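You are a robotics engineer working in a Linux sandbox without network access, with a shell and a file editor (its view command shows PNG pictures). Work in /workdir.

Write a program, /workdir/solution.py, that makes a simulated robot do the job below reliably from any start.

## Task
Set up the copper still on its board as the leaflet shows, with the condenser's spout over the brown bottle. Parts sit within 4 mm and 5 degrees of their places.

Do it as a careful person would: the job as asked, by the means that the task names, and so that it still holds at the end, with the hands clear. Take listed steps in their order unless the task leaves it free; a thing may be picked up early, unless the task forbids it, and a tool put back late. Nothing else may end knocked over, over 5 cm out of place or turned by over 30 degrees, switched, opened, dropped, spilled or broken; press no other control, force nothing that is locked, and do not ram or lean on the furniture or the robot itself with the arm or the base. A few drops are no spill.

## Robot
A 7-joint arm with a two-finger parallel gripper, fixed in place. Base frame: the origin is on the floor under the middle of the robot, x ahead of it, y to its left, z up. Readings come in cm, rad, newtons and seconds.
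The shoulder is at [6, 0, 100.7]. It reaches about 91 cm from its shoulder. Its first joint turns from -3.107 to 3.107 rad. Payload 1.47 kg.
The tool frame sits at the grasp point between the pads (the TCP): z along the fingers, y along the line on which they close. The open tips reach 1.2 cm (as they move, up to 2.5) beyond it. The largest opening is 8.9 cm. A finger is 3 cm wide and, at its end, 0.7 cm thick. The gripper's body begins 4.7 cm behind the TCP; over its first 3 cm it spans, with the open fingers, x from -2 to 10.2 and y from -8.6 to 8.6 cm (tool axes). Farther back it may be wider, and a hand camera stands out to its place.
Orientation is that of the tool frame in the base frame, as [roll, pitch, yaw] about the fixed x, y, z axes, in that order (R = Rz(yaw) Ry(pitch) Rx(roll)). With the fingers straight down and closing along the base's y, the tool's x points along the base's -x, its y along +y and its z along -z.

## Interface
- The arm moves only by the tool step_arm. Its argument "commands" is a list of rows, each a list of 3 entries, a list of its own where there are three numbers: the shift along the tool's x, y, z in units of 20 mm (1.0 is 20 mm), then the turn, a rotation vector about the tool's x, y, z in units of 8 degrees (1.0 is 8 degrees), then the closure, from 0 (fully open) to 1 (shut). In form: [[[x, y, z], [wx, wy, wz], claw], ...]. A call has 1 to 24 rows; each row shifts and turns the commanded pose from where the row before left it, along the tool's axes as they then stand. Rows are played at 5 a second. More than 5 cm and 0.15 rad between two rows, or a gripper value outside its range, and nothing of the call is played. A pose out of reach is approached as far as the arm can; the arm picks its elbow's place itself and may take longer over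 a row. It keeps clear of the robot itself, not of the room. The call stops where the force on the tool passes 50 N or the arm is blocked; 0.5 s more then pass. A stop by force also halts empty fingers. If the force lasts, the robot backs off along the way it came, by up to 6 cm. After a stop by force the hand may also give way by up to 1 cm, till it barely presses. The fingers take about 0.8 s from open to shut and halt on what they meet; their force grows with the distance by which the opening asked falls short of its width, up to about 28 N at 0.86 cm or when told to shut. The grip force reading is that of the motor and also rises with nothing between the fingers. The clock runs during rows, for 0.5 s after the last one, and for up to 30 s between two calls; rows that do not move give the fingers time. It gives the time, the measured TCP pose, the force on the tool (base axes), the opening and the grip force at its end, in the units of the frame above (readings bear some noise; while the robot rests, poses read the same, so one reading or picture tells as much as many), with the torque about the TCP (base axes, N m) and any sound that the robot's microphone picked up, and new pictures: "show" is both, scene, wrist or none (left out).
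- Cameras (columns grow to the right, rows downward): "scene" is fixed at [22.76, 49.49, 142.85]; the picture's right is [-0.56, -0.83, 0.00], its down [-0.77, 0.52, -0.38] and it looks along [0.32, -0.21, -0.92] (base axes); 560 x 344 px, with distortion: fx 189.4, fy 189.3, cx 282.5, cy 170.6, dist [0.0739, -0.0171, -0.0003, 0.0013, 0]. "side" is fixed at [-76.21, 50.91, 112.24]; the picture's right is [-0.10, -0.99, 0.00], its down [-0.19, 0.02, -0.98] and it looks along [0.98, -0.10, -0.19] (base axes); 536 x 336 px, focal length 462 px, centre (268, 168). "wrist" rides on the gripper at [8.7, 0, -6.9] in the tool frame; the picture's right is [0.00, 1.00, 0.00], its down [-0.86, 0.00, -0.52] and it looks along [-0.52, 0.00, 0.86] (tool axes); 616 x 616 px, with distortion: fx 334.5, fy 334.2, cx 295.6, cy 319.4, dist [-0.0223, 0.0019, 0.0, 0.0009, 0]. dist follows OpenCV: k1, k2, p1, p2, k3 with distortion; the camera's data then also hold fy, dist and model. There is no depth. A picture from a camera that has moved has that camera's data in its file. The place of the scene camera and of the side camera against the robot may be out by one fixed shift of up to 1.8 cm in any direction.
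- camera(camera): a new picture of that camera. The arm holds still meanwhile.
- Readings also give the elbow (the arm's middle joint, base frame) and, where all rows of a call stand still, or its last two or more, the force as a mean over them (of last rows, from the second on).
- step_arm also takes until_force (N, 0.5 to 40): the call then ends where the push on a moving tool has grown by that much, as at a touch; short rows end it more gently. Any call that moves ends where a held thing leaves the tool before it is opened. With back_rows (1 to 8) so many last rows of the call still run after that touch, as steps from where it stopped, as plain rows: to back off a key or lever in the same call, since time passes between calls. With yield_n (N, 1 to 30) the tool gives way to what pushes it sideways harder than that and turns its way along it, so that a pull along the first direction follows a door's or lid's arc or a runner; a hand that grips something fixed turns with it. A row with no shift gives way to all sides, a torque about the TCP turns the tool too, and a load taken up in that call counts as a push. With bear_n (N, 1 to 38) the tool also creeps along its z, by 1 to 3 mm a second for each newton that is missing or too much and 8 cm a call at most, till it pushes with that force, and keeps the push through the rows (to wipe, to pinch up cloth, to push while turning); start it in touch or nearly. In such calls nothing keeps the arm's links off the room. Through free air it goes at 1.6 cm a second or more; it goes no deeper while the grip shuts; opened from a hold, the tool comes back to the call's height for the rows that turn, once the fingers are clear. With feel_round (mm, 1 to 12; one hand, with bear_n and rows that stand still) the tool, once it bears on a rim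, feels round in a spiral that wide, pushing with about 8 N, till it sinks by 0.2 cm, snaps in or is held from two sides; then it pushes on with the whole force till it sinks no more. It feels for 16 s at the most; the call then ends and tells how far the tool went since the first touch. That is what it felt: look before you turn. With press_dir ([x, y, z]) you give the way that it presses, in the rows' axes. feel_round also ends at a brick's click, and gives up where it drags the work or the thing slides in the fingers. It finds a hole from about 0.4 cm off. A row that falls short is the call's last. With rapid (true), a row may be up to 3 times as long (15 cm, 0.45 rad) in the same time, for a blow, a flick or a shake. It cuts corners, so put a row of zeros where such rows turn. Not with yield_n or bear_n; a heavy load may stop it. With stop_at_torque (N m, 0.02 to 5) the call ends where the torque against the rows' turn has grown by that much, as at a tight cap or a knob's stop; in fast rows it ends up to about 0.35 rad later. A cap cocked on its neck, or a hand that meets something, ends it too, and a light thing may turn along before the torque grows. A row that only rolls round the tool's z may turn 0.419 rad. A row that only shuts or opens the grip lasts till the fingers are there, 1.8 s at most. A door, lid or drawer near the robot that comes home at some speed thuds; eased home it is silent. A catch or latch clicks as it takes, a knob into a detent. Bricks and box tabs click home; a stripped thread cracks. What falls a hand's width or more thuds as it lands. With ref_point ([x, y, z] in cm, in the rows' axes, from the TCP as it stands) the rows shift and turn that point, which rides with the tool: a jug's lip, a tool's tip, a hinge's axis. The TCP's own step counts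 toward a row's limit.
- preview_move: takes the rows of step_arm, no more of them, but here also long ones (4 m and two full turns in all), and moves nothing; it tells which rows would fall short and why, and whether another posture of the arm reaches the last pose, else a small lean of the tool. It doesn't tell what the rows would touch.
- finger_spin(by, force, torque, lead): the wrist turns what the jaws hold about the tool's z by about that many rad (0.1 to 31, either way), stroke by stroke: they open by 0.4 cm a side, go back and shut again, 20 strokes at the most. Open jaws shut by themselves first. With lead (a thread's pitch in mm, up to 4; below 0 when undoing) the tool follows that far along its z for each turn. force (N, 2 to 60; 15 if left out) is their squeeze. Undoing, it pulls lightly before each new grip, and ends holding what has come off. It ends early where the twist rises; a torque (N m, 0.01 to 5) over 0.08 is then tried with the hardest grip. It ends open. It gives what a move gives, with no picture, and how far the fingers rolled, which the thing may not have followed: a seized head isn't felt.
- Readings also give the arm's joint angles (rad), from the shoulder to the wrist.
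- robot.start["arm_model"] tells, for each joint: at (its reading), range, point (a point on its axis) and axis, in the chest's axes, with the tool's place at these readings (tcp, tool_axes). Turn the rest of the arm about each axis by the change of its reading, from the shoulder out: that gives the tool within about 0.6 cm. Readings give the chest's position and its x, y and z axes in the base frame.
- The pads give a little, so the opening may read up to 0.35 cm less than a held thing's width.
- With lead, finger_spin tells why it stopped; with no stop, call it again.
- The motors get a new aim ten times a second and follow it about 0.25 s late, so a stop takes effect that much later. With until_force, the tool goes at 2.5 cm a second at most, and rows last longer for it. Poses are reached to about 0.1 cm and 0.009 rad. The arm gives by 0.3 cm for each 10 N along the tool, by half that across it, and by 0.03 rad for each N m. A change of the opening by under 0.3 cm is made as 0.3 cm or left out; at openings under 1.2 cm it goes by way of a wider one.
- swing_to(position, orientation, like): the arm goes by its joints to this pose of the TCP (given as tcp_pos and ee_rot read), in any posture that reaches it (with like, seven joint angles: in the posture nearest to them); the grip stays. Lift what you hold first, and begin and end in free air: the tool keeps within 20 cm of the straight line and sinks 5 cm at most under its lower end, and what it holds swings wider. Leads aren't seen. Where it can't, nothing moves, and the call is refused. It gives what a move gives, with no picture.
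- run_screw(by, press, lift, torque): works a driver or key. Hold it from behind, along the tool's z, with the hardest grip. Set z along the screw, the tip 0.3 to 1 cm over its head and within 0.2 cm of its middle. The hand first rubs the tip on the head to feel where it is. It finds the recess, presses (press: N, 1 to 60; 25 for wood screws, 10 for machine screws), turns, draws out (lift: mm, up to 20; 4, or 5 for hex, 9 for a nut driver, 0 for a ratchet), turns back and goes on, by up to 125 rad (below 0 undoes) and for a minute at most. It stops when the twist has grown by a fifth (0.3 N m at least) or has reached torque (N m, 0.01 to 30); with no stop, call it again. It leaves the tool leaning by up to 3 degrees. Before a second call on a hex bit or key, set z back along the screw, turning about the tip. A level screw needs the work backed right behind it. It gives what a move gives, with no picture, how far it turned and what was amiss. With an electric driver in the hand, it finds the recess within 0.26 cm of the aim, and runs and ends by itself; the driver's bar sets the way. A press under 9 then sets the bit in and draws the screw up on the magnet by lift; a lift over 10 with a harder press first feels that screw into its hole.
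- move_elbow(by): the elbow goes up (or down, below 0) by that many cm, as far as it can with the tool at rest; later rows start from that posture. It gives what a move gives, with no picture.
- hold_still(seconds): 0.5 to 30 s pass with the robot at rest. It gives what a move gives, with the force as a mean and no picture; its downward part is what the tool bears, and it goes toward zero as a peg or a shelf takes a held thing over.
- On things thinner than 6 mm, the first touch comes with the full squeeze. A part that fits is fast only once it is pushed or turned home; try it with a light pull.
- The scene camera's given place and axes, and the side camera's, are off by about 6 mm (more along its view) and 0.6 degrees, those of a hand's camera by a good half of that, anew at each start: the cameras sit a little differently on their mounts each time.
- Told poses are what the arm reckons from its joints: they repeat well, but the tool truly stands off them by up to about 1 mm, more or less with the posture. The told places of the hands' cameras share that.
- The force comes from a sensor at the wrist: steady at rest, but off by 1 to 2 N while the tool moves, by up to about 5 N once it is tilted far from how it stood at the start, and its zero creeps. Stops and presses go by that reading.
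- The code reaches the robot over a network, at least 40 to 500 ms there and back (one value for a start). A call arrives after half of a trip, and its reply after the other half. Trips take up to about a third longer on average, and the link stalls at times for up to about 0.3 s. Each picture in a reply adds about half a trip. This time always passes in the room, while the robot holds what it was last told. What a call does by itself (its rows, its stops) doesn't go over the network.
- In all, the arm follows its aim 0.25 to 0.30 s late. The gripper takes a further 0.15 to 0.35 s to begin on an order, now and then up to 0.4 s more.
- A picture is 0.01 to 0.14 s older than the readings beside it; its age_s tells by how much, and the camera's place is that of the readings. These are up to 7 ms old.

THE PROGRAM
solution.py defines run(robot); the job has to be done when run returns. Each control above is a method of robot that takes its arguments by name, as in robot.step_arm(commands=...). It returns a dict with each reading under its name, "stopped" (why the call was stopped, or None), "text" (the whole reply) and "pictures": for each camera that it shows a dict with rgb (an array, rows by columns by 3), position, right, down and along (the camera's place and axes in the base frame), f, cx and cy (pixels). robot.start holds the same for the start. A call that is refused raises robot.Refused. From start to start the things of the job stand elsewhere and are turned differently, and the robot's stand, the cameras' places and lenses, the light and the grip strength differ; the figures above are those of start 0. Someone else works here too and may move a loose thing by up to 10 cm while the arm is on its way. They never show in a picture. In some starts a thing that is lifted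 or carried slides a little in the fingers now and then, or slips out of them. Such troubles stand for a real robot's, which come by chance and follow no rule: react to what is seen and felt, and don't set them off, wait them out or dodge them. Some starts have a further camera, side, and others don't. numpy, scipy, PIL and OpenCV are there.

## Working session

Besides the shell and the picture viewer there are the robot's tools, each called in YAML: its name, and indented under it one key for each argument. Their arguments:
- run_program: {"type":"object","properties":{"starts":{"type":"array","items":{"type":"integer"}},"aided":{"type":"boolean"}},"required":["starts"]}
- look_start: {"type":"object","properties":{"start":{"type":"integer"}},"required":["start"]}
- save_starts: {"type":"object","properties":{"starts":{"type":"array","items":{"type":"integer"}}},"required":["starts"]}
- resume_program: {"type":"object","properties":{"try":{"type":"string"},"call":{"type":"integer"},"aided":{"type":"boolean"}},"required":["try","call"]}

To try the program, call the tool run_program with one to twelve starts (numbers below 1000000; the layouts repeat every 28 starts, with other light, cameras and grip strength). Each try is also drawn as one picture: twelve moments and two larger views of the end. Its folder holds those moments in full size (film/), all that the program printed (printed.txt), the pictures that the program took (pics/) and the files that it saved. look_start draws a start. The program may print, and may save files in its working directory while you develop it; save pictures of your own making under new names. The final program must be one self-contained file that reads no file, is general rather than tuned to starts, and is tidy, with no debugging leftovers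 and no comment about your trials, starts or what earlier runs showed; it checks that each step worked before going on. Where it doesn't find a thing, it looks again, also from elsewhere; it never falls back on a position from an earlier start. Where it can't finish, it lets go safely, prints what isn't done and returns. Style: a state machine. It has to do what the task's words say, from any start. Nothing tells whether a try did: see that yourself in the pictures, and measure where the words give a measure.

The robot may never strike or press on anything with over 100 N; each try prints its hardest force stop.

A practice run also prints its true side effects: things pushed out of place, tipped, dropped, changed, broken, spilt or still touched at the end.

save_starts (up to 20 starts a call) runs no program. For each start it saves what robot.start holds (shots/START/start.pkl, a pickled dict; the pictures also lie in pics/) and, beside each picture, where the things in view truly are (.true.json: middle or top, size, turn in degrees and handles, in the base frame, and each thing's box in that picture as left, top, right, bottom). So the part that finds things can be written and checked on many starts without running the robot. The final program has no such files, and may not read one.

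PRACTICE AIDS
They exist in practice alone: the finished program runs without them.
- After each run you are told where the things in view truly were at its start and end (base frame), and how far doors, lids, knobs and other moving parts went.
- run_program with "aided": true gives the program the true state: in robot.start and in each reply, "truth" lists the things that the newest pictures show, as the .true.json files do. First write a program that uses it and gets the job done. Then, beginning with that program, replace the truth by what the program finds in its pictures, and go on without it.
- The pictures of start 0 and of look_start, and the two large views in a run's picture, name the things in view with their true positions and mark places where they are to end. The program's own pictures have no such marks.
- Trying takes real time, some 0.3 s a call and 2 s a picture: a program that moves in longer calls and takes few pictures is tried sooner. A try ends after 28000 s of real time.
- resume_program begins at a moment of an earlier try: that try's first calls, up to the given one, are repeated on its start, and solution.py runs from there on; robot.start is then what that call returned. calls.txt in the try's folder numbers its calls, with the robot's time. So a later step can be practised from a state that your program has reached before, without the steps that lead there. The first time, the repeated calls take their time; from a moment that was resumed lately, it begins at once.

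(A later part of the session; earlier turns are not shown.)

```bash
cd /workdir; cat src/30_camera.py src/35_calibrate.py src/40_fit.py
```

```text
# ---------------------------------------------------------------------------
# Pictures
# ---------------------------------------------------------------------------

BINS = 12

# How each material looks, in logarithms of the colours. Brightness: mean, spread. Red over green: mean,
# change with brightness, spread. Green over blue: mean, change with brightness, with redness, spread.
PALETTE = np.array([
    [-0.05, 0.27, 0.20, -0.20, 0.06, 0.47, -0.11, 1.2, 0.08],  # WOOD
    [-0.75, 0.32, 0.33, -0.18, 0.08, 0.49, 0.15, 1.3, 0.10],  # WALNUT
    [-0.57, 0.42, 0.73, -0.45, 0.14, 0.77, 0.34, 1.0, 0.17],  # COPPER
    [-0.43, 0.44, 0.33, -0.30, 0.09, 1.19, 0.46, 2.0, 0.27],  # BRASS
    [-1.75, 0.44, 0.14, -0.03, 0.08, 0.19, 0.05, 0.9, 0.08],  # IRON
    [-1.53, 0.46, 0.53, 0.05, 0.17, 0.43, 0.19, 0.5, 0.15],  # GLASS
    [-0.05, 0.40, 0.02, -0.03, 0.07, 0.09, 0.00, 1.2, 0.08],  # PALE
], np.float32)


def sample(image, uv):
    """Values of an image between its pixels; uv has rows and columns of (u, v)."""
    return cv2.remap(image, uv.astype(np.float32), None, cv2.INTER_LINEAR, borderMode=cv2.BORDER_REPLICATE)


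def finger_reach(width):
    """How far the finger tips stand beyond the TCP: they swing on links as they shut."""
    return float(np.sqrt(5.5 ** 2 - (width / 2 - 0.89) ** 2) - 3.0)


class Mount:
    """How far the wrist camera truly sits from where it is said to be."""

    SPREAD = vec(0.006, 0.006, 0.006, 0.3, 0.3, 0.3)

    def __init__(self):
        self.error = np.zeros(6)

    def correct(self, told):
        return told @ Pose(self.error[3:], rotation(self.error[:3]))


class View:
    """One picture of the wrist camera."""

    def __init__(self, picture, tool, width, mount):
        self.rgb = np.ascontiguousarray(picture["rgb"])
        u, _, vt = np.linalg.svd(np.array([picture["right"], picture["down"], picture["along"]], float).T)
        self.told = Pose(picture["position"], u @ vt)
        self.K = np.array([[picture["f"], 0, picture["cx"]],
                           [0, picture.get("fy", picture["f"]), picture["cy"]], [0, 0, 1]], float)
        self.dist = np.array(picture.get("dist", np.zeros(5)), float)
        self.tool, self.width, self.mount = tool, width, mount
        self.maps = {}
        self.update()
        self.free = self.beside_hand()

    def update(self):
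        self.pose = self.mount.correct(self.told)

    def imagined(self, tool):
        """What would be in sight with the hand at another pose."""
        view = copy.copy(self)
        view.pose, view.tool = tool @ self.tool.inverse() @ self.pose, tool
        return view

    def project(self, points):
        c = self.pose.local(points)
        depth = np.maximum(c[..., 2], 0.5)
        x, y = np.clip(c[..., 0] / depth, -2, 2), np.clip(c[..., 1] / depth, -2, 2)
        k1, k2, p1, p2 = self.dist[:4]
        r2 = x * x + y * y
        gain = 1 + r2 * (k1 + k2 * r2)
        u = self.K[0, 0] * (x * gain + 2 * p1 * x * y + p2 * (r2 + 2 * x * x)) + self.K[0, 2]
        v = self.K[1, 1] * (y * gain + p1 * (r2 + 2 * y * y) + 2 * p2 * x * y) + self.K[1, 2]
        return np.stack([np.where(c[..., 2] > 0.5, u, -1e3), v], -1)

    def rays(self, uv):
        """Lines of sight through pixels, in the camera's axes."""
        flat = cv2.undistortPoints(np.asarray(uv, float).reshape(-1, 1, 2), self.K, self.dist).reshape(-1, 2)
        return np.c_[flat, np.ones(len(flat))]

    def beside_hand(self):
        """The pixels that the hand leaves free."""
        free = np.zeros(self.rgb.shape[:2], np.uint8)
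        free[3:-3, 3:-3] = 1
        half, tip = self.width / 2, finger_reach(self.width)
        covers = [[(x, y, z) for x in (-2, 2.1) for y in (-5, 5) for z in (-6.5, -4.4)]]
        for side in (-1, 1):
            covers.append([(x, side * (half + y), tip - z) for x in (-1.55, 1.55)
                           for y, z in ((-0.05, -0.1), (0.75, -0.1), (1.15, 1.8), (1.15, 4), (-0.05, 4))])
            covers.append([(x, side * (half + y), tip - z) for x in (-1.9, 1.9)
                           for y, z in ((0, 3.8), (1.4, 3.8), (4, 6.3), (-1.5, 7.3))])
        for cover in covers:
            cv2.fillConvexPoly(free, cv2.convexHull(self.project(self.tool(cover)).astype(np.int32)), 0)
        return cv2.erode(free, np.ones((5, 5), np.uint8)).astype(bool)

    def pixel(self, uv):
        """Flat index of the nearest pixel."""
        rows, columns = self.free.shape
        return (np.clip(uv[..., 1] + 0.5, 0, rows - 1).astype(np.int32) * columns
                + np.clip(uv[..., 0] + 0.5, 0, columns - 1).astype(np.int32))

    def shows(self, uv):
        return self.free.ravel()[self.pixel(uv)]

    def colours(self):
        """For each pixel, how likely each material is."""
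        if "colours" not in self.maps:
            r, g, b = np.log(cv2.GaussianBlur(self.rgb.astype(np.float32), (0, 0), 1.2) + 8).reshape(-1, 3).T
            likeness = []
            for light, light_spread, red, red_slope, red_spread, yellow, slope, red_share, spread in PALETTE:
                brighter, redder = (r + g) / 2 - 5 - light, r - g - red
                apart = ((brighter / light_spread) ** 2 + ((redder - red_slope * brighter) / red_spread) ** 2
                         + ((g - b - yellow - slope * brighter - red_share * redder) / spread) ** 2)
                likeness.append((1 + apart / 4) ** -3.5 / (light_spread * red_spread * spread))
            self.maps["colours"] = (np.stack(likeness, 1) / (sum(likeness)[:, None] + 0.3)).astype(np.float16)
        return self.maps["colours"]

    def gradients(self):
        """Colour gradients along u and v, as shares of the brightness nearby."""
        if "gradients" not in self.maps:
            image = cv2.GaussianBlur(self.rgb.astype(np.float32), (0, 0), 0.8)
            light = cv2.GaussianBlur(image.mean(2), (0, 0), 5)[..., None] + 30
            self.maps["gradients"] = [cv2.Sobel(image, cv2.CV_32F, *order) / (8 * light)
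                                      for order in ((1, 0), (0, 1))]
        return self.maps["gradients"]

    def edges(self):
        """For each of BINS directions, how much more of an edge each pixel is than its surroundings."""
        if "edges" not in self.maps:
            gu, gv = self.gradients()
            uu, vv, uv = (cv2.GaussianBlur((a * b).sum(2), (0, 0), 0.8) for a, b in ((gu, gu), (gv, gv), (gu, gv)))
            strength = np.hypot(uu - vv, 2 * uv)
            direction = np.arctan2(2 * uv, uu - vv)
            strength = strength / (strength + 0.04 ** 2) * self.free
            layers = []
            for k in range(BINS):
                layer = strength * np.maximum(np.cos(direction - np.float32(2 * np.pi * k / BINS)), 0) ** 3
                layer = (layer - cv2.blur(layer, (21, 21))) * self.free
                layers.append(np.clip(127 * layer, -127, 127).astype(np.int8).ravel())
            self.maps["edges"] = np.array(layers)
        return self.maps["edges"]

    def nearest_edge(self, uv, normal, reach):
        """Offset along the normal to the likeliest edge within reach pixels, and how clear it is."""
        steps = np.arange(-reach - 1, reach + 1.01, 0.5)
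        line = uv[:, None] + steps[:, None] * normal[:, None]
        gu, gv = (sample(g, line) for g in self.gradients())
        nu, nv = normal[:, :1, None], normal[:, 1:, None]
        across, along = np.sum((gu * nu + gv * nv) ** 2, 2), np.sum((gv * nu - gu * nv) ** 2, 2)
        profile = np.sqrt(across) * (across / (across + along + 1e-12)) ** 2
        left, centre, right = profile[:, :-2], profile[:, 1:-1], profile[:, 2:]
        clear = centre / (centre + 0.04) * ((centre >= left) & (centre > right))
        best = np.arange(len(uv)), np.argmax(clear * np.exp(-(steps[1:-1] / reach) ** 2), 1)
        bend = np.minimum(left[best] - 2 * centre[best] + right[best], -1e-9)
        return steps[1:-1][best[1]] + np.clip(0.25 * (left[best] - right[best]) / bend, -0.5, 0.5), clear[best]


# ---------------------------------------------------------------------------
# The camera's mount and the table's height, from spots that several pictures show
# ---------------------------------------------------------------------------

# A finger's edges as the camera sees them, from the middle of the pad's end.
FINGER_EDGES = [((1.1, 0, -0.12), (-1.1, 0, -0.12)), ((-1.4, 0, -0.4), (-1.4, 0, -2.2)),
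                ((1.5, 0.3, -0.09), (1.5, 0.55, -0.09))]


def spots(view):
    if "spots" not in view.maps:
        finder = cv2.SIFT_create(1500, contrastThreshold=0.015, enable_precise_upscale=True)
        keys, marks = finder.detectAndCompute(cv2.cvtColor(view.rgb, cv2.COLOR_RGB2GRAY), view.free.astype(np.uint8))
        view.maps["spots"] = (view.rays([key.pt for key in keys]), marks) if len(keys) > 8 else None
    return view.maps["spots"]


def shared_spots(views):
    """For pairs of views, the lines of sight to the spots that both show."""
    pairs = []
    for a, b in itertools.combinations([view for view in views if spots(view)], 2):
        if norm(a.told.p - b.told.p) > 3:
            found = cv2.BFMatcher().knnMatch(spots(a)[1], spots(b)[1], k=2)
            index = np.array([(best.queryIdx, best.trainIdx) for best, second in found
                              if best.distance < 0.75 * second.distance])
            if len(index) >= 8:
                pairs.append((a, b, spots(a)[0][index[:, 0]], spots(b)[0][index[:, 1]]))
    return pairs


def skew(a, b, from_a, from_b):
    """By how many pixels each two lines of sight miss one another."""
    base = b.pose.p - a.pose.p
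    in_a, in_b = np.cross(base, from_b @ b.pose.R.T) @ a.pose.R, np.cross(base, from_a @ a.pose.R.T) @ b.pose.R
    return a.K[0, 0] * np.sum(from_a * in_a, 1) / np.hypot(norm(in_a[:, :2]), norm(in_b[:, :2]))


def meeting_points(a, b, from_a, from_b):
    u, v = unit(from_a @ a.pose.R.T), unit(from_b @ b.pose.R.T)
    across = np.cross(u, v)
    depth = np.sum(np.cross(b.pose.p - a.pose.p, v) * across, 1) / np.maximum(norm(across) ** 2, 1e-9)
    return (a.pose.p + depth[:, None] * u)[(depth > 0) & (norm(across) > 0.15)]


def finger_marks(views, reach):
    """Points on the open fingers' outline, where the views show them, and the outline's normals there."""
    blend = copy.copy(views[0])
    blend.rgb, blend.maps = np.mean([view.rgb for view in views], 0), {}
    corner = vec(0, blend.width / 2, finger_reach(blend.width))
    marks = []
    for side, edge in itertools.product((-1, 1), FINGER_EDGES):
        points = blend.tool((corner + np.linspace(*edge, 6)) * [1, side, 1])
        uv = blend.project(points)
        normal = np.tile(unit(uv[-1] - uv[0])[::-1] * [1, -1], (len(uv), 1))
        marks.append((points, uv + blend.nearest_edge(uv, normal, reach)[0][:, None] * normal, normal))
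    return [np.vstack(column) for column in zip(*marks)]


def calibrate(mount, views):
    """Correct the mount till the views, all taken with the hand open, agree. Returns the spots' places."""
    def apply(error):
        mount.error = error.copy()
        for view in views:
            view.update()

    def misfit(error, chosen, points, uv, normal):
        apply(error)
        fingers = np.sum((views[0].project(points) - uv) * normal, 1)
        return np.concatenate([skew(*pair) for pair in chosen] + [fingers] * 4 + [error / Mount.SPREAD] * 4)

    pairs, chosen = shared_spots(views), []
    for gate, scale, reach in ((12, 3, 24), (4, 1.2, 10), (2, 0.6, 4), (1.5, 0.5, 3)):
        kept = [np.abs(skew(*pair)) < gate for pair in pairs]
        chosen = [(a, b, p[keep], q[keep]) for (a, b, p, q), keep in zip(pairs, kept) if keep.sum() >= 8]
        apply(least_squares(misfit, mount.error, args=(chosen, *finger_marks(views, reach)),
                            loss="cauchy", f_scale=scale, x_scale=Mount.SPREAD).x)
    return np.vstack([np.zeros((0, 3))] + [meeting_points(*pair) for pair in chosen])


def table_height(points):
    """The height at which the spots crowd most, between knee and chest."""
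    heights = points[(points[:, 2] > 45) & (points[:, 2] < 100), 2]
    if len(heights) < 10:
        return None
    crowd = np.exp(-((heights[:, None] - heights[::1 + len(heights) // 800]) / 0.5) ** 2).sum(0)
    height = heights[::1 + len(heights) // 800][crowd.argmax()]
    return float(np.median(heights[np.abs(heights - height) < 0.6]))


# ---------------------------------------------------------------------------
# Fitting shapes to pictures
# ---------------------------------------------------------------------------

@dataclass
class Thing:
    shape: Shape
    pose: Pose

    @property
    def centre(self):
        return self.pose(self.shape.centre)

    def hides(self, points, eye):
        return self.shape.hides(self.pose.local(points), self.pose.local(eye))

    def distance(self, points, within):
        return self.shape.distance(self.pose.local(points), within)


def in_sight(view, points, others):
    seen = view.shows(view.project(points))
    for other in others:
        if seen.any():
            seen[seen] = ~other.hides(points[seen], view.pose.p)
    return seen


def visible_contour(view, thing, others=()):
    """The contour points that the view should show, in the thing's frame, and their normals in the picture."""
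    points, tangents = thing.shape.contour(thing.pose.local(view.pose.p))
    seen = in_sight(view, thing.pose(points), others)
    points, tangents = points[seen], tangents[seen]
    along = unit(view.project(thing.pose(points + 0.02 * tangents)) - view.project(thing.pose(points)))
    return points, along[:, ::-1] * [1, -1]


def moved(pose, change, pivot):
    """A pose shifted by change[:3] and turned about pivot by change[3:]."""
    return pose.turned(rotation(change[3:]), pivot).shifted(change[:3])


def refine(thing, views, slack, others=(), reaches=(5, 3, 3, 2, 2), axes=np.eye(3)):
    """Draw a thing's contour onto the edges nearby.

    slack tells how far it may shift along and turn about each of the axes."""
    spread = np.kron(np.eye(2), axes) * np.asarray(slack, float)
    contours = [(view, *visible_contour(view, thing, others)) for view in views]
    contours = [c for c in contours if len(c[1]) >= 8]
    amount, pose = np.zeros(6), thing.pose
    for reach in reaches if contours else ():
        rows, offsets, weights = [], [], []
        for view, points, normal in contours:
            placed = pose(points)
            uv = view.project(placed)
            offset, clear = view.nearest_edge(uv, normal, reach)
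            push = np.stack([np.sum((view.project(placed + 0.01 * e) - uv) * normal, 1) for e in np.eye(3)], 1) / 0.01
            rows.append(np.c_[push, np.cross(placed - thing.centre, push)] @ spread)
            offsets.append(offset)
            weights.append(clear ** 2)
        rows, offsets, weights = np.vstack(rows), np.concatenate(offsets), np.concatenate(weights)
        step = np.zeros(6)
        for _ in range(4):
            trust = 0.3 * weights / (1 + ((offsets - rows @ step) / (0.35 * reach)) ** 2)
            step = np.linalg.solve(rows.T @ (rows * trust[:, None]) + np.eye(6), rows.T @ (trust * offsets) - amount)
        amount += step
        pose = moved(thing.pose, spread @ amount, thing.centre)
    return Thing(thing.shape, pose)
```

```bash
cd /workdir; cat src/50_find.py src/55_bench.py src/60_arm.py src/70_plan.py
```

```text
# ---------------------------------------------------------------------------
# Finding things
# ---------------------------------------------------------------------------

def edge_match(thing, views, others=(), shifts=np.zeros((1, 3))):
    """How well the thing's contour lies on edges, for each shift of the thing."""
    total, count = np.zeros(len(shifts)), 12
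    for view in views:
        points, normal = visible_contour(view, thing, others)
        direction = np.round(np.arctan2(normal[:, 1], normal[:, 0]) * BINS / np.pi).astype(int) % BINS
        total += view.edges()[direction, view.pixel(view.project(thing.pose(points) + shifts[:, None]))].sum(1) / 127
        count += len(points)
    return total / count


def colour_match(thing, views, others=()):
    """How much of the thing's visible face has its own colours."""
    total, count = 0.0, 4.0
    for view in views:
        points, materials, area = thing.shape.face(thing.pose.local(view.pose.p))
        points = thing.pose(points)
        area = area * in_sight(view, points, others)
        total += area @ view.colours()[view.pixel(view.project(points)), materials]
        count += area.sum()
    return total / count


def match(thing, views, others=()):
    return float(np.sqrt(max(edge_match(thing, views, others)[0], 0) * colour_match(thing, views, others)))


def snap(thing, views, slack, others=(), span=(1.0, 1.0, 0), turns=(0,), axes=np.eye(3), about=UP):
    """Shift a thing within span and turn it to where its contour matches best, then refine it."""
    step = max(2.2 * min(norm(view.pose.p - thing.centre) / view.K[0, 0] for view in views), max(span) / 20)
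    shifts = np.array(list(itertools.product(*[step * np.arange(-int(half / step), int(half / step) + 1)
                                               for half in span]))) @ axes.T
    poses = [thing.pose.turned(rotation(about * turn), thing.centre) for turn in turns]
    scores = np.array([edge_match(Thing(thing.shape, pose), views, others, shifts) for pose in poses])
    turn, shift = np.unravel_index(scores.argmax(), scores.shape)
    return refine(Thing(thing.shape, poses[turn].shifted(shifts[shift])), views, slack, others, axes=axes)


def share_in_sight(thing, view, others):
    whole = len(thing.shape.contour(thing.pose.local(view.pose.p))[0])
    return len(visible_contour(view, thing, others)[0]) / max(whole, 1)


def resting(shape, turn, lift=0.0):
    """The shape's pose when turned and let down onto the ground, with its middle over the origin."""
    pose = Pose(R=rotation(turn))
    return pose.shifted(-pose(shape.centre) * [1, 1, 0] + UP * (lift - pose(shape.skin)[:, 2].min()))


def fallen_rests(shape):
    """The ways in which a shape can lie, or lean on something."""
    if shape is PIPE:
        turns = [vec(side * np.pi / 2, 0, 0) for side in (-1, 1)]
    else:
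        outline = np.vstack([solid.outline for solid in shape.solids])
        hull = ConvexHull(np.vstack([outline, outline * [-1, 1]]))
        turns = [vec(0, lean, 0) for lean in rad([20, 40])]
        turns += [vec(0, np.arctan2(out, -up), 0) for (out, up, _), ends in zip(hull.equations, hull.simplices)
                  if out > -1e-6 and up > -0.7 and norm(np.subtract(*hull.points[ends])) > 1.0]
    return [resting(shape, turn, lift) for turn in turns for lift in (0, 1.2)]


class Evidence:
    """Cells in a box above the table, and how much each looks like each material from all sides."""

    def __init__(self, views, frame, low, high, cell):
        self.frame, self.low, self.cell = frame, vec(*low), cell
        ticks = [np.arange(a, b, cell) for a, b in zip(low, high)]
        self.cells = frame(np.stack(np.meshgrid(*ticks, indexing="ij"), -1)).transpose(2, 0, 1, 3)
        total, count = np.float32(0.5 * np.log(0.1)), 0.5
        for view in views:
            uv = view.project(self.cells)
            seen = view.shows(uv)[..., None]
            total = total + np.log(view.colours()[view.pixel(uv)].astype(np.float32) + 0.1) * seen
            count = count + seen
        self.likeness = np.ascontiguousarray((np.exp(total / count) - 0.1).transpose(3, 0, 1, 2), np.float32)

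    def explain(self, thing):
        """Clear the cells that a known thing accounts for."""
        self.likeness[:, thing.distance(self.cells, 0.8) < 0.7] = 0

    @staticmethod
    def probes(shape, rest):
        """Points that should have the shape's colours (weight above 0) and points round it that should not."""
        eyes = [rest.local(level(heading, 15) + 30 * UP) for heading in (0, 2.1, 4.2)]
        points, materials, _ = (np.concatenate(column) for column in zip(*[shape.face(eye) for eye in eyes]))
        rows = []
        for material in np.unique(materials):
            own = rest(points[materials == material])
            chosen = np.random.default_rng(0).permutation(own)[:45]
            halo = chosen + 1.4 * unit((chosen - rest(shape.centre)) * [1, 1, 0])
            for group, weight in ((chosen, 1.0), (halo[shape.distance(rest.local(halo), 1.0) > 0.9], -0.5)):
                rows += [(*point, material, weight * np.sqrt(len(own)) / len(chosen)) for point in group]
        rows = np.array(rows, np.float32)
        return rows[:, :3], rows[:, 3].astype(int), rows[:, 4] / np.maximum(rows[:, 4], 0).sum()

    def candidates(self, shape, rests, spins, count):
        """The likeliest things of that shape, each in one of the resting poses and turned on the table."""
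        levels, rows, columns = self.likeness.shape[1:]
        rim = int((norm(np.ptp(shape.bounds.box, axis=0)) + 2) / self.cell) + 1
        padded = np.pad(self.likeness, ((0, 0), (0, 0), (rim, rim), (rim, rim)))
        poses, scores = [], []
        for rest in rests:
            points, materials, weights = self.probes(shape, rest)
            for yaw in np.arange(spins) * 2 * np.pi / spins:
                spin = Pose.upright((0, 0, 0), yaw)
                cells = np.round((spin(points) - UP * self.low[2]) / self.cell).astype(int) + [rim, rim, 0]
                poses.append(spin @ rest)
                scores.append(sum(weight * padded[material, min(max(k, 0), levels - 1), i:i + rows, j:j + columns]
                                  for (i, j, k), material, weight in zip(cells.tolist(), materials, weights)))
        scores, found, reach = np.array(scores), [], int(np.ceil(1.6 / self.cell))
        least = max(0.3 * scores.max(), 0.02)
        while len(found) < count and scores.max() > least:
            r, i, j = np.unravel_index(scores.argmax(), scores.shape)
            found.append(Thing(shape, self.frame @ poses[r].shifted(vec(*(self.low[:2] + self.cell * vec(i, j)), 0))))
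            alike = [np.trace(pose.R.T @ poses[r].R) > 1 + 2 * np.cos(rad(30)) for pose in poses]
            scores[alike, max(i - reach, 0):i + reach + 1, max(j - reach, 0):j + reach + 1] = 0
        return found


# ---------------------------------------------------------------------------
# What is known of the table
# ---------------------------------------------------------------------------

# How far a fit may shift along, and turn about, x, y and z.
STANDING = (0.5, 0.5, 0, 0, 0, 0)
STANDING_KEYED = (0.5, 0.5, 0, 0, 0, 0.08)
TUMBLED = (0.5, 0.5, 0.5, 0.15, 0.15, 0.15)
# How well a fit has to match the pictures.
SURE, LIKELY, DOUBTFUL = 0.38, 0.30, 0.2


def find_board(views, height, around):
    """The board's pose, or None."""
    evidence = Evidence(views, Pose(around * [1, 1, 0] + UP * height), (-60, -60, 0), (60, 60, 11.5), 0.9)
    boards = [snap(board, views, (1, 1, 0.7, 0, 0, 0.06), span=(1.4, 1.4, 1.0), turns=rad([-4, -2, 0, 2, 4]))
              for board in evidence.candidates(BOARD, [Pose()], 60, 3)]
    best = max(boards, key=lambda board: match(board, views), default=None)
    return best.pose if best and match(best, views) > 0.38 else None


def with_spout(body, views, others):
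    """The cup whose body is given, turned so that its spout lies where the views show it."""
    poses = [body.pose @ Pose.upright((0, 0, 0), yaw) for yaw in rad(np.arange(0, 360, 6))]
    tints = [colour_match(Thing(SPOUT, pose), views, [body, *others]) for pose in poses]
    poses = [poses[i] @ Pose.upright((0, 0, 0), yaw) for i in np.argsort(tints)[-3:] for yaw in rad([-2, 0, 2])]
    return Thing(CUP, max(poses, key=lambda pose: match(Thing(SPOUT, pose), views, [body, *others])))


class Bench:
    """The board, what stands round it, and the parts whose places are known."""

    def __init__(self, frame):
        self.things = {}
        self.set_board(frame)
        self.set_leaflet(frame @ Pose((6, -10, 0), rotation(vec(0, LEAFLET_LEAN, 0))))

    def set_board(self, frame):
        self.frame = frame
        self.things.update({name: Thing(shape, frame @ Pose(at)) for name, (shape, at) in FITTINGS.items()})

    def set_leaflet(self, pose):
        self.things.update(leaflet=Thing(LEAFLET, pose), prop=Thing(LEAFLET_PROP, pose))

    def others(self, *names):
        return [thing for name, thing in self.things.items() if name not in names]

    def obstacles(self, *names):
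        return self.others(*names) + [Thing(SURROUNDINGS, self.frame)]

    def missing(self):
        return [part for part in PARTS.values() if part.name not in self.things]

    def measure_fixtures(self, views):
        board = snap(Thing(BOARD, self.frame), views, (1, 1, 0.7, 0, 0, 0.04), span=(0.8, 0.8, 0.8))
        self.set_board(board.pose)
        self.set_leaflet(snap(self.things["leaflet"], views, (0.5, 0.5, 0, 0, 0, 0.03), [board],
                              span=(3, 7, 0), turns=rad(np.arange(-5, 6))).pose)

    def guesses(self, part, evidence, views, fallen):
        """Fits of a part to the places where the evidence is best."""
        known, fits = self.others(), []
        shape = CUP_BODY if part.shape is CUP else part.shape
        if fallen:
            for thing in evidence.candidates(shape, fallen_rests(shape), 24, 14):
                thing = snap(thing, views, TUMBLED, known, (1, 1, 0.6), rad([-6, 0, 6]))
                fits.append(refine(thing, views, TUMBLED, known))
            return [thing for thing in fits if thing.pose.lean > rad(10)]
        if shape is PIPE:
            rough = evidence.candidates(PIPE, [Pose(UP * -RACK.bounds.box[0, 2])], 60, 3)
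            return [snap(thing, views, STANDING_KEYED, known, turns=rad([-3, 0, 3])) for thing in rough]
        for lift in (0, PLANK.height):
            for thing in evidence.candidates(shape, [Pose(UP * lift)], 1, 6):
                if not lift or self.things["plank"].distance(thing.pose.p, 1.0) < 0.3:
                    fits.append(snap(thing, views, STANDING, known))
        return fits

    def overlaps(self, thing):
        skin = thing.pose(thing.shape.skin)
        return any(norm((thing.centre - other.centre)[:2]) < 2.2 and other.shape is not STOVE and name in PARTS
                   or np.mean(other.distance(skin, 0.0) < -0.3) > 0.15 for name, other in self.things.items())

    def accept(self, part, thing, views):
        self.things[part.name] = with_spout(thing, views, self.others()) if thing.shape is CUP_BODY else thing
        if part.shape is PIPE and "rack" not in self.things:
            self.things["rack"] = Thing(RACK, thing.pose)

    def search(self, views):
        """Look for the missing parts, first standing, then fallen. Returns the doubtful finds, the best first."""
        evidence = Evidence(views, self.frame, (-26, -40, 0), (23, 40, 12.5), 0.6)
        for thing in self.others():
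            evidence.explain(thing)
        options = []
        for fallen in (False, False, True):
            options += [(match(thing, views, self.others()), part, thing)
                        for part in self.missing() for thing in self.guesses(part, evidence, views, fallen)]
            options.sort(key=lambda option: -option[0])
            for score, part, thing in options:
                settled = fallen or part.shape is not DIAL  # on its point, it looks much as it does leaning
                if score > SURE and settled and part.name not in self.things and not self.overlaps(thing):
                    self.accept(part, thing, views)
                    evidence.explain(self.things[part.name])
        return [(part, thing) for score, part, thing in options
                if score > DOUBTFUL and part.name not in self.things and not self.overlaps(thing)]


# ---------------------------------------------------------------------------
# The arm
# ---------------------------------------------------------------------------

OPEN = 8.87
FINGERS_DOWN = np.diag([1.0, -1.0, -1.0])


def hand_pose(point, heading, tilt=0.0, roll=0.0):
    """The camera's side of the hand faces heading, and the fingers lean that way by tilt."""
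    return Pose(point, rotation(UP * heading) @ rotation(vec(0, -tilt, 0)) @ rotation(vec(roll, 0, 0)) @ FINGERS_DOWN)


def hand_angles(pose):
    """Heading, tilt and roll of a hand pose."""
    R = pose.R
    return vec(np.arctan2(R[1, 0], R[0, 0]), np.arcsin(R[2, 0]), np.arctan2(-R[2, 1], -R[2, 2]))


def hand_balls(width):
    """The hand as balls (x, y, z, radius) in the tool frame; the fingers' corners have no radius."""
    half, tip = width / 2, finger_reach(width)
    balls = [(9.2, 0, -7.7, 2.8), (7.3, 0, -10.7, 2.0), (5.0, 0, -13.2, 2.0), (-4.0, 0, -11.0, 2.8)]
    balls += [(0, y, -6.9, 2.4) for y in (-3, -1, 1, 3)]
    balls += [(0, y, -10.5, 4.0) for y in (-2, 2)]
    balls += [(0, 0, z, 4.8) for z in (-14, -18, -22, -26)]
    for side in (-1, 1):
        balls += [(x, side * (half + y), tip - z, 0) for x in (-1.5, -0.5, 0.5, 1.5)
                  for y, z in ((0, 0), (0.7, 0), (0, 1.2), (1.0, 1.2), (0, 2.4), (1.15, 2.4), (0, 3.6), (1.4, 3.6))]
        balls += [(x, side * (half + y), tip - z, r) for x in (-0.7, 0.7)
                  for y, z, r in ((1.3, 4.7, 1.3), (2.6, 6.1, 1.6))]
        balls.append((0, side * (3.6 + 0.75 * half), -5.0 - 0.45 * half, 2.1))
    return np.array(balls)


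class Kinematics:
    """The arm's joints, with the elbow kept straight above the line to the wrist."""

    MOVING = [0, 1, 3, 4, 5, 6]
    LINK_RADIUS = 6.0

    def __init__(self, start):
        model = start["arm_model"]
        chest = Pose(start["chest position"], np.array(start["chest axes"]).T)
        self.at, self.range = np.array(model["at"]), np.array(model["range"])
        self.points = chest(model["point"])
        self.axes = unit(np.array(model["axis"]) @ chest.R.T)
        self.tool = chest @ Pose(model["tcp"], np.array(model["tool_axes"]).T)
        self.shoulder = self.points[1]
        self.stretch = norm(self.points[3] - self.shoulder) + norm(self.points[5] - self.points[3])

    def azimuth(self, point):
        return np.arctan2(point[..., 1] - self.shoulder[1], point[..., 0] - self.shoulder[0])

    def around(self, azimuth, radius, height):
        return self.shoulder * [1, 1, 0] + level(azimuth, radius) + UP * height

    def forward(self, joints):
        """For rows of joint angles: the TCP, the tool's axes, and each joint's point and axis."""
        R, p = np.tile(np.eye(3), (len(joints), 1, 1)), np.zeros((len(joints), 3))
        points, axes = [], []
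        for point, axis, angle in zip(self.points, self.axes, (joints - self.at).T):
            points.append(R @ point + p)
            axes.append(R @ axis)
            K = np.cross(np.eye(3), axis)
            R = R @ (np.eye(3) + np.sin(angle)[:, None, None] * K + (1 - np.cos(angle))[:, None, None] * (K @ K))
            p = points[-1] - R @ point
        return R @ self.tool.p + p, R @ self.tool.R, np.stack(points, 1), np.stack(axes, 1)

    def solve(self, places, frames):
        """Joint angles for tool poses, how much reach (cm) each has to spare, and points along the forearm."""
        joints = np.tile(vec(0, 0.3, 0, 1.8, 0, 1.3, 0), (len(places), 1))
        joints[:, 0] = self.azimuth(places - 25 * frames[:, :, 2])
        joints[:, 6] = wrap(joints[:, 0] - np.arctan2(frames[:, 0, 1], -frames[:, 1, 1]))
        for _ in range(14):
            p, R, points, axes = self.forward(joints)
            miss = np.c_[places - p, 20 * Rotation.from_matrix(frames @ R.transpose(0, 2, 1)).as_rotvec()]
            if norm(miss).max() < 0.02:
                break
            J = np.concatenate([np.cross(axes, p[:, None] - points), 20 * axes], 2)[:, self.MOVING]
            step = np.linalg.solve(J @ J.transpose(0, 2, 1) + np.eye(6), J @ miss[..., None])[..., 0]
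            joints[:, self.MOVING] += step * np.minimum(1, 0.5 / np.abs(step).max(1, initial=1e-9))[:, None]
        joints[:, 6] = wrap(joints[:, 6])
        spare = np.minimum.reduce([
            self.stretch - norm(points[:, 5] - self.shoulder) - 0.7,
            20 * (np.minimum(joints - self.range[:, 0], self.range[:, 1] - joints).min(1) - 0.2),
            20 * (joints[:, 5] - 0.15),
            20 * (1.4 - np.abs(joints[:, 4]))])
        forearm = points[:, 5, None] - np.arange(0, 31, 5)[:, None] * axes[:, 4, None]
        return joints, np.where(norm(miss) < 0.1, spare, -1.0), forearm

    def turning(self, a, b):
        """The change of the hand's angles from a to b, the way round that the last joint allows."""
        start, end, bearing = hand_angles(a), hand_angles(b), self.azimuth(np.array([a.p, b.p]))
        change = wrap(end - start)
        if abs(change[0]) > 0.3:
            change[0] = wrap(end[0] - bearing[1]) + wrap(bearing[1] - bearing[0]) - wrap(start[0] - bearing[0])
        return change

    def between(self, a, b, spacing=2.0, turn=0.12, eased=False):
        """Poses on the straight way from a to b."""
        start, change = hand_angles(a), self.turning(a, b)
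        count = int(np.ceil(max(norm(b.p - a.p) / spacing, norm(change) / turn, 1e-6)))
        pace = np.ones(count)
        if eased:
            pace = np.minimum(np.minimum(np.arange(count + 2) + 1, np.arange(count + 2, 0, -1)), 3.0)
        return [hand_pose(a.p + s * (b.p - a.p), *(start + s * change)) for s in np.cumsum(pace) / pace.sum()]


class Arm:
    """Sends moves to the robot and keeps its last readings."""

    def __init__(self, robot):
        self.robot, self.kin, self.mount = robot, Kinematics(robot.start), Mount()
        self.read(robot.start)
        self.aim = self.pose
        self.opening = OPEN

    def read(self, reply):
        self.reply = reply
        self.pose = Pose(reply["tcp_pos"], Rotation.from_euler("xyz", reply["ee_rot"]).as_matrix())
        self.width = reply["grip_width"]
        self.force = vec(*reply["wrist_force"])
        self.joints = vec(*reply["joint angles"])
        if reply["stopped"]:
            self.aim = self.pose
        return not reply["stopped"]

    def follow(self, poses, **options):
        """Go through the poses; False if the robot stopped short."""
        claw = float(np.clip(1 - self.opening / OPEN, 0, 1))
        for first in range(0, len(poses), 24):
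            rows = []
            for pose in poses[first:first + 24]:
                step = self.aim.inverse() @ pose
                rows.append([(step.p / 2).tolist(), (Rotation.from_matrix(step.R).as_rotvec() / rad(8)).tolist(), claw])
                self.aim = pose
            if not self.read(self.robot.step_arm(commands=rows, **options)):
                return False
        return True

    def travel(self, stops, spacing=3.5):
        """Go by straight lines from stop to stop."""
        legs = zip([self.aim] + stops, stops)
        return self.follow([pose for a, b in legs for pose in self.kin.between(a, b, spacing, 0.13, eased=True)])

    def swing(self, pose):
        """Go to a pose in free air by the joints, ending with the elbow up."""
        joints = self.kin.solve(pose.p[None], pose.R[None])[0][0]
        self.aim = pose
        return self.read(self.robot.swing_to(position=pose.p.tolist(), like=joints.tolist(),
                                             orientation=Rotation.from_matrix(pose.R).as_euler("xyz").tolist()))

    def grip(self, opening):
        self.opening = float(np.clip(opening, 0, OPEN))
        return self.follow([self.aim])

    def look(self):
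        picture = self.robot.camera(camera="wrist")["pictures"]["wrist"]
        return View(picture, self.pose, self.width, self.mount)


# ---------------------------------------------------------------------------
# Planning
# ---------------------------------------------------------------------------

ROOMY = 3.0
CAMERA = Pose((8.7, 0, -6.9), [[0, -0.857, -0.516], [1, 0, 0], [0, -0.516, 0.857]])


def stacked(poses):
    return np.array([pose.p for pose in poses]), np.array([pose.R for pose in poses])


def clearance(points, radii, obstacles):
    """For each row of balls, the least gap to the obstacles, ROOMY at the most."""
    gaps = np.full(points.shape[:2], ROOMY)
    for thing in obstacles:
        local = thing.pose.local(points)
        near = thing.shape.bounds.distance(local) - radii < ROOMY
        if near.any():
            size = np.broadcast_to(radii, near.shape)[near]
            gaps[near] = np.minimum(gaps[near], thing.shape.distance(local[near], ROOMY + size.max()) - size)
    return gaps.min(1)


class Planner:
    """Finds poses and ways for the hand, given as balls with what it holds, among obstacles."""

    def __init__(self, kin, balls, obstacles):
        self.kin, self.balls, self.obstacles = kin, balls, obstacles

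    def gaps(self, poses):
        places, frames = stacked(poses)
        points = places[:, None] + self.balls[:, :3] @ frames.transpose(0, 2, 1)
        return clearance(points, self.balls[:, 3], self.obstacles)

    def rate(self, poses):
        """For each pose: the gap to the obstacles (below 0 if out of reach), and how awkward the posture is."""
        joints, spare, forearm = self.kin.solve(*stacked(poses))
        gaps, able = np.full(len(poses), -1.0), np.flatnonzero(spare > 0)
        if len(able):
            gaps[able] = np.minimum(self.gaps([poses[i] for i in able]),
                                    clearance(forearm[able], np.array(self.kin.LINK_RADIUS), self.obstacles))
        return gaps, np.maximum(1 - spare / 4, 0) + (joints[:, 6] / 2.2) ** 2 + joints[:, 4] ** 2

    def effort(self, a, b):
        return np.hypot(norm(b.p - a.p), 20 * norm(self.kin.turning(a, b))) + 4

    def crossroads(self, ends):
        """Poses above the ends, and drawn in toward the robot, through which a way may lead."""
        poses = []
        for end, other in (ends, ends[::-1]):
            azimuth, radius = self.kin.azimuth(end.p), norm((end.p - self.kin.shoulder)[:2])
            heights = [h for h in self.kin.shoulder[2] + np.arange(-14, 17, 5) if h > end.p[2] + 2]
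            for height, drawn in itertools.product([end.p[2]] + heights, (0, 7, 16)):
                if radius - drawn > 33 or (drawn == 0 and height > end.p[2]):
                    point = self.kin.around(azimuth, radius - drawn, height)
                    poses += [Pose(point, end.R), Pose(point, other.R), hand_pose(point, azimuth, rad(15))]
        return poses

    def route(self, start, goal, margin=2.0):
        """The stops of a short way from start to goal that keeps the margin, or None."""
        nodes = [start, goal] + self.crossroads([start, goal])
        gaps = self.rate(nodes)[0]
        nodes = nodes[:2] + [node for node, gap in zip(nodes[2:], gaps[2:]) if gap >= margin]
        costs = np.array([[self.effort(a, b) if i < j else 0 for j, b in enumerate(nodes)]
                          for i, a in enumerate(nodes)])
        tight = [(end.p, min(gap - 0.2, margin)) for end, gap in zip(nodes, self.gaps(nodes[:2]))]
        checked = set()
        for _ in range(400):
            before = dijkstra(costs, directed=False, indices=1, return_predecessors=True)[1]
            if before[0] < 0:
                break
            way = [0]
            while way[-1] != 1:
                way.append(before[way[-1]])
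            for i, j in zip(way, way[1:]):
                if (i, j) not in checked:
                    poses = self.kin.between(nodes[i], nodes[j], 1.5)
                    needed = [min(margin, *(gap + 0.15 * norm(pose.p - p) for p, gap in tight)) for pose in poses]
                    if (self.rate(poses)[0] < np.maximum(needed, -0.5)).any():
                        costs[i, j] = costs[j, i] = 0
                        break
                    checked.add((i, j))
            else:
                return [nodes[i] for i in way[1:]]
        return None

    def vantages(self, target, distance, heading, tilt):
        """Hand poses that show the target from about that distance, the nearest to these angles first."""
        poses, costs = [], []
        for turn, lean, scale, above in itertools.product(
                rad(np.arange(-100, 101, 20)), rad(np.arange(-15, 61, 15)), (0.85, 1, 1.2), rad([-5, 10, 25])):
            hand = hand_pose(target, heading + turn, lean)
            camera = hand @ CAMERA
            poses.append(hand.shifted(target - camera(scale * distance * vec(0, -np.sin(above), np.cos(above)))))
            costs.append(turn ** 2 + 2 * (lean - tilt) ** 2 + 8 * (scale - 1) ** 2 + 3 * (above - rad(10)) ** 2)
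        gaps, awkward = self.rate(poses)
        return [poses[i] for i in np.argsort(np.array(costs) + 0.3 * awkward) if gaps[i] >= 2.5]
```

```bash
cd /workdir; cat tools/dev.py tools/t_survey.py /tmp/survey.py; ls runs/009_start5 runs/009_start5/*/ | head -60
```

```text
import glob, pickle, sys, os, time, json
import numpy as np
np.set_printoptions(precision=2,suppress=True,linewidth=170)
for _f in sorted(glob.glob('/workdir/src/[0-8]*.py')): exec(compile(open(_f).read(),_f,'exec'))
def views1():
    m=Mount(); m.error=np.load('/workdir/tools/corr1.npy'); V=[]
    for f in sorted(glob.glob('/workdir/runs/006_start1/v_*.pkl'))+sorted(glob.glob('/workdir/runs/005_start1/v_*.pkl')):
        d=pickle.load(open(f,'rb')); w=[6.69,4.41,2.2,0][len(V)-24] if d['tag']=='claw' else 8.87
        v=View(d['pic'],Pose(d['pos'],Rotation.from_euler('xyz',d['rot']).as_matrix()),w,m); v.tag=d['tag']; V.append(v)
    return V
def overlay(v,things,size=300,centre=None,half=None,col=(0,255,0),gamma=0.8):
    P=[v.project(p(s.contour(p.local(v.pose.p))[0])) for s,p in things]; A=np.vstack(P) if P else np.zeros((1,2))
    c=(A.max(0)+A.min(0))/2 if centre is None else np.array(centre,float); h=max(np.ptp(A,axis=0).max()/2*1.15+4,12) if half is None else half
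    k=size/(2*h); M=np.array([[-k,0,size/2+k*c[0]],[0,-k,size/2+k*c[1]]])
    im=cv2.warpAffine(v.rgb[:,:,::-1].copy(),M,(size,size),flags=cv2.INTER_CUBIC); im=(255*(im/255.)**gamma).astype(np.uint8)
    for q in P:
        for u,ok in zip(q@M[:,:2].T+M[:,2],v.shows(q)):
            if abs(u).max()<5000: cv2.circle(im,tuple((u*16).round().astype(int).tolist()),14,col if ok else (0,0,255),-1,cv2.LINE_AA,4)
    return im
def sheet(ims,n,path='/workdir/view/a.jpg'):
    ims=list(ims)
    while len(ims)%n: ims.append(ims[0]*0)
    cv2.imwrite(path,np.vstack([np.hstack(ims[i:i+n]) for i in range(0,len(ims),n)]),[1,90])
def label(im,t):
    cv2.putText(im,str(t),(3,14),0,0.45,(0,0,0),3); cv2.putText(im,str(t),(3,14),0,0.45,(0,255,255),1); return im
def truth(s):
    out={}
    for f in glob.glob(f'/workdir/shots/{s}/pics/*.true.json'):
        j=json.load(open(f))
        for t in (j if isinstance(j,list) else j['things']): out[t['name']]=t
    return out
def table_frame(s):
    "pose of start-1-like table frame in the base frame of start s"
    t=truth(s)['swan neck pipe']
    yaw=rad(t['yaw']+90); c=np.array(t['centre'],float)
    R=rotation(UP*yaw)
    t1=truth(1)['swan neck pipe']
    return Pose(c-R@np.array(t1['centre']),R)
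def survey(s,cal=True,aim=False):
    f=sorted(glob.glob(f'/workdir/runs/00[89]_start{s}/data.pkl'))[-1]; d=pickle.load(open(f,'rb')); m=Mount(); V=[]
    c=f'/workdir/tools/mount{s}.npy'
    if cal and os.path.exists(c): m.error=np.load(c)
    for x in d['views']:
        v=View(x['pic'],Pose(*x['pose']),x['width'],m); v.tag=x['tag']
        if aim: v.told=Pose(*x['aim'])@Pose(*x['pose']).inverse()@v.told; v.update()
        V.append(v)
    return m,V
STARTS=[0,2,3,5,8,11,17,20,23,25,27]
NAMES={'spirit burner':BURNER,'receiver bottle':BOTTLE,'stove ring':STOVE,'copper pot':POT,'herb sieve':SIEVE,'herb column':COLUMN,'onion head':HEAD,'condenser cup':CUP,'cooling coil':COIL,'swan neck pipe':PIPE,'dial thermometer':DIAL}
def true_pose(t):
    n=t['name']; yaw=rad(t['yaw']); c=np.array(t['centre'],float); c[2]=t['foot_top_z'][0]
    if n=='condenser cup': c-=level(yaw,2.05)
    if n=='swan neck pipe': c-=level(yaw,5.8)
    return Pose.upright(c,yaw)
def true_things(s):
    T=truth(s); out={n:Thing(sh,true_pose(T[n])) for n,sh in NAMES.items()}
    out['board']=Thing(BOARD,table_frame(s)@Pose((48.3,-0.44,73))); out['rack']=Thing(RACK,out['swan neck pipe'].pose)
    return out
exec(open('/workdir/tools/dev.py').read())
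for s in STARTS:
    m,V=survey(s); T=true_things(s); t=time.time()
    f=find_board(V[:3],73.6,V[1].pose.p); b=Bench(f); t1=time.time(); b.measure_fixtures(V); t2=time.time(); D=b.search(V[3:]); out=[]
    for (n,sh),p in zip(NAMES.items(),PARTS):
        th=b.things.get(p)
        if th is None: out.append(p+' MISSING '+str([(round(norm(x.centre-truth(s)[n]['centre']),1),round(np.degrees(x.pose.lean)),round(match(x,V[3:],b.others()),2)) for q,x in D if q.name==p][:4])); continue
        tr=truth(s)[n]; e=norm(th.pose.p-T[n].pose.p) if tr['tilt']<5 else norm(th.centre-tr['centre'])
        out.append('%s %.1f/%d'%(p[:4],e,100*match(th,V[3:],b.others(p)))+(' y%.0f'%np.degrees(wrap(th.pose.yaw-T[n].pose.yaw)) if PARTS[p].keyed else '')+(' lean%.0f(%d)'%(np.degrees(th.pose.lean),tr['tilt']) if th.pose.lean>.02 or tr['tilt']>2 else ''))
    print('%2d'%s,*out,'%.0f %.0f %.0f'%(t1-t,t2-t1,time.time()-t2))


import pickle
def run(robot):
    arm = Arm(robot); kin = arm.kin; views = []
    def snap(tag):
        r = robot.camera(camera="wrist")
        views.append(dict(pic=r['pictures']['wrist'], tag=tag, pose=(arm.pose.p, arm.pose.R), aim=(arm.aim.p, arm.aim.R), width=arm.width, truth=r.get('truth'), joints=arm.joints))
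        q = kin.solve(arm.aim.p[None], arm.aim.R[None])[0][0]
        pass
    T = {t['name']: t for t in robot.start['truth']}
    t = T['swan neck pipe']; R = rotation(UP * rad(t['yaw'] + 90))
    table = Pose(vec(*t['centre']) - R @ vec(32.8, -0.1, 79.7), R)
    board = table @ Pose((48.3, -0.44, 73))
    a = arm.aim
    radius = norm((a.p - kin.shoulder)[:2])
    arm.travel([Pose(a.p * [1, 1, 0] + UP * max(116, a.p[2]), a.R)])
    az = [-5, 25, 55]
    if kin.azimuth(a.p) > rad(25): az = az[::-1]
    for i, z in enumerate(az):
        pose = hand_pose(kin.around(rad(z), 42, 111), rad(z), rad(28))
        arm.swing(pose) if i == 0 else arm.travel([pose])
        snap('out')
    obst = [Thing(SURROUNDINGS, board), Thing(Shape(Block(0, (-23, -37, 0), (21, 37, 13), 50)), board),
            Thing(Shape(Block(0, (-2, -25, 0), (5, 25, 32), 50)), board @ Pose((6.4, -10.5, 0), rotation(vec(0, LEAFLET_LEAN, 0))))]
    pl = Planner(kin, hand_balls(OPEN), obst)
    stops = [((-8, -24), -60, 30), ((-4, -24), 20, 20), ((-12, 0), 0, 15), ((-2, 0), 70, 30), ((6, 22), 50, 35), ((-8, 24), -30, 20), ((4, 12), -50, 30)]
    if az[-1] > 25: stops = stops[::-1]
    for (x, y), h, tl in stops:
        for v in pl.vantages(board((x, y, 3)), 34, board.yaw + rad(h), rad(tl))[:5]:
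            way = pl.route(arm.aim, v)
            if way:
                arm.travel(way); snap('survey'); break
        else:
            print('no vantage', x, y)
    pickle.dump(dict(views=views, truth=robot.start['truth']), open('data.pkl', 'wb'))
runs/009_start5:
calls.txt
data.pkl
film
film.png
pics
printed.txt
solution.py

runs/009_start5/film/:
00_0s.png
01_5s.png
02_5s.png
03_10s.png
04_10s.png
05_16s.png
06_16s.png
07_21s.png
08_21s.png
09_27s.png
10_27s.png
11_31s.png

runs/009_start5/pics/:
000_scene.json
000_scene.png
000_side.json
000_side.png
000_wrist.json
000_wrist.png
004_wrist.json
004_wrist.png
006_wrist.json
006_wrist.png
009_wrist.json
009_wrist.png
011_wrist.json
011_wrist.png
014_wrist.json
014_wrist.png
016_wrist.json
016_wrist.png
019_wrist.json
019_wrist.png
021_wrist.json
021_wrist.png
024_wrist.json
024_wrist.png
026_wrist.json
026_wrist.png
```

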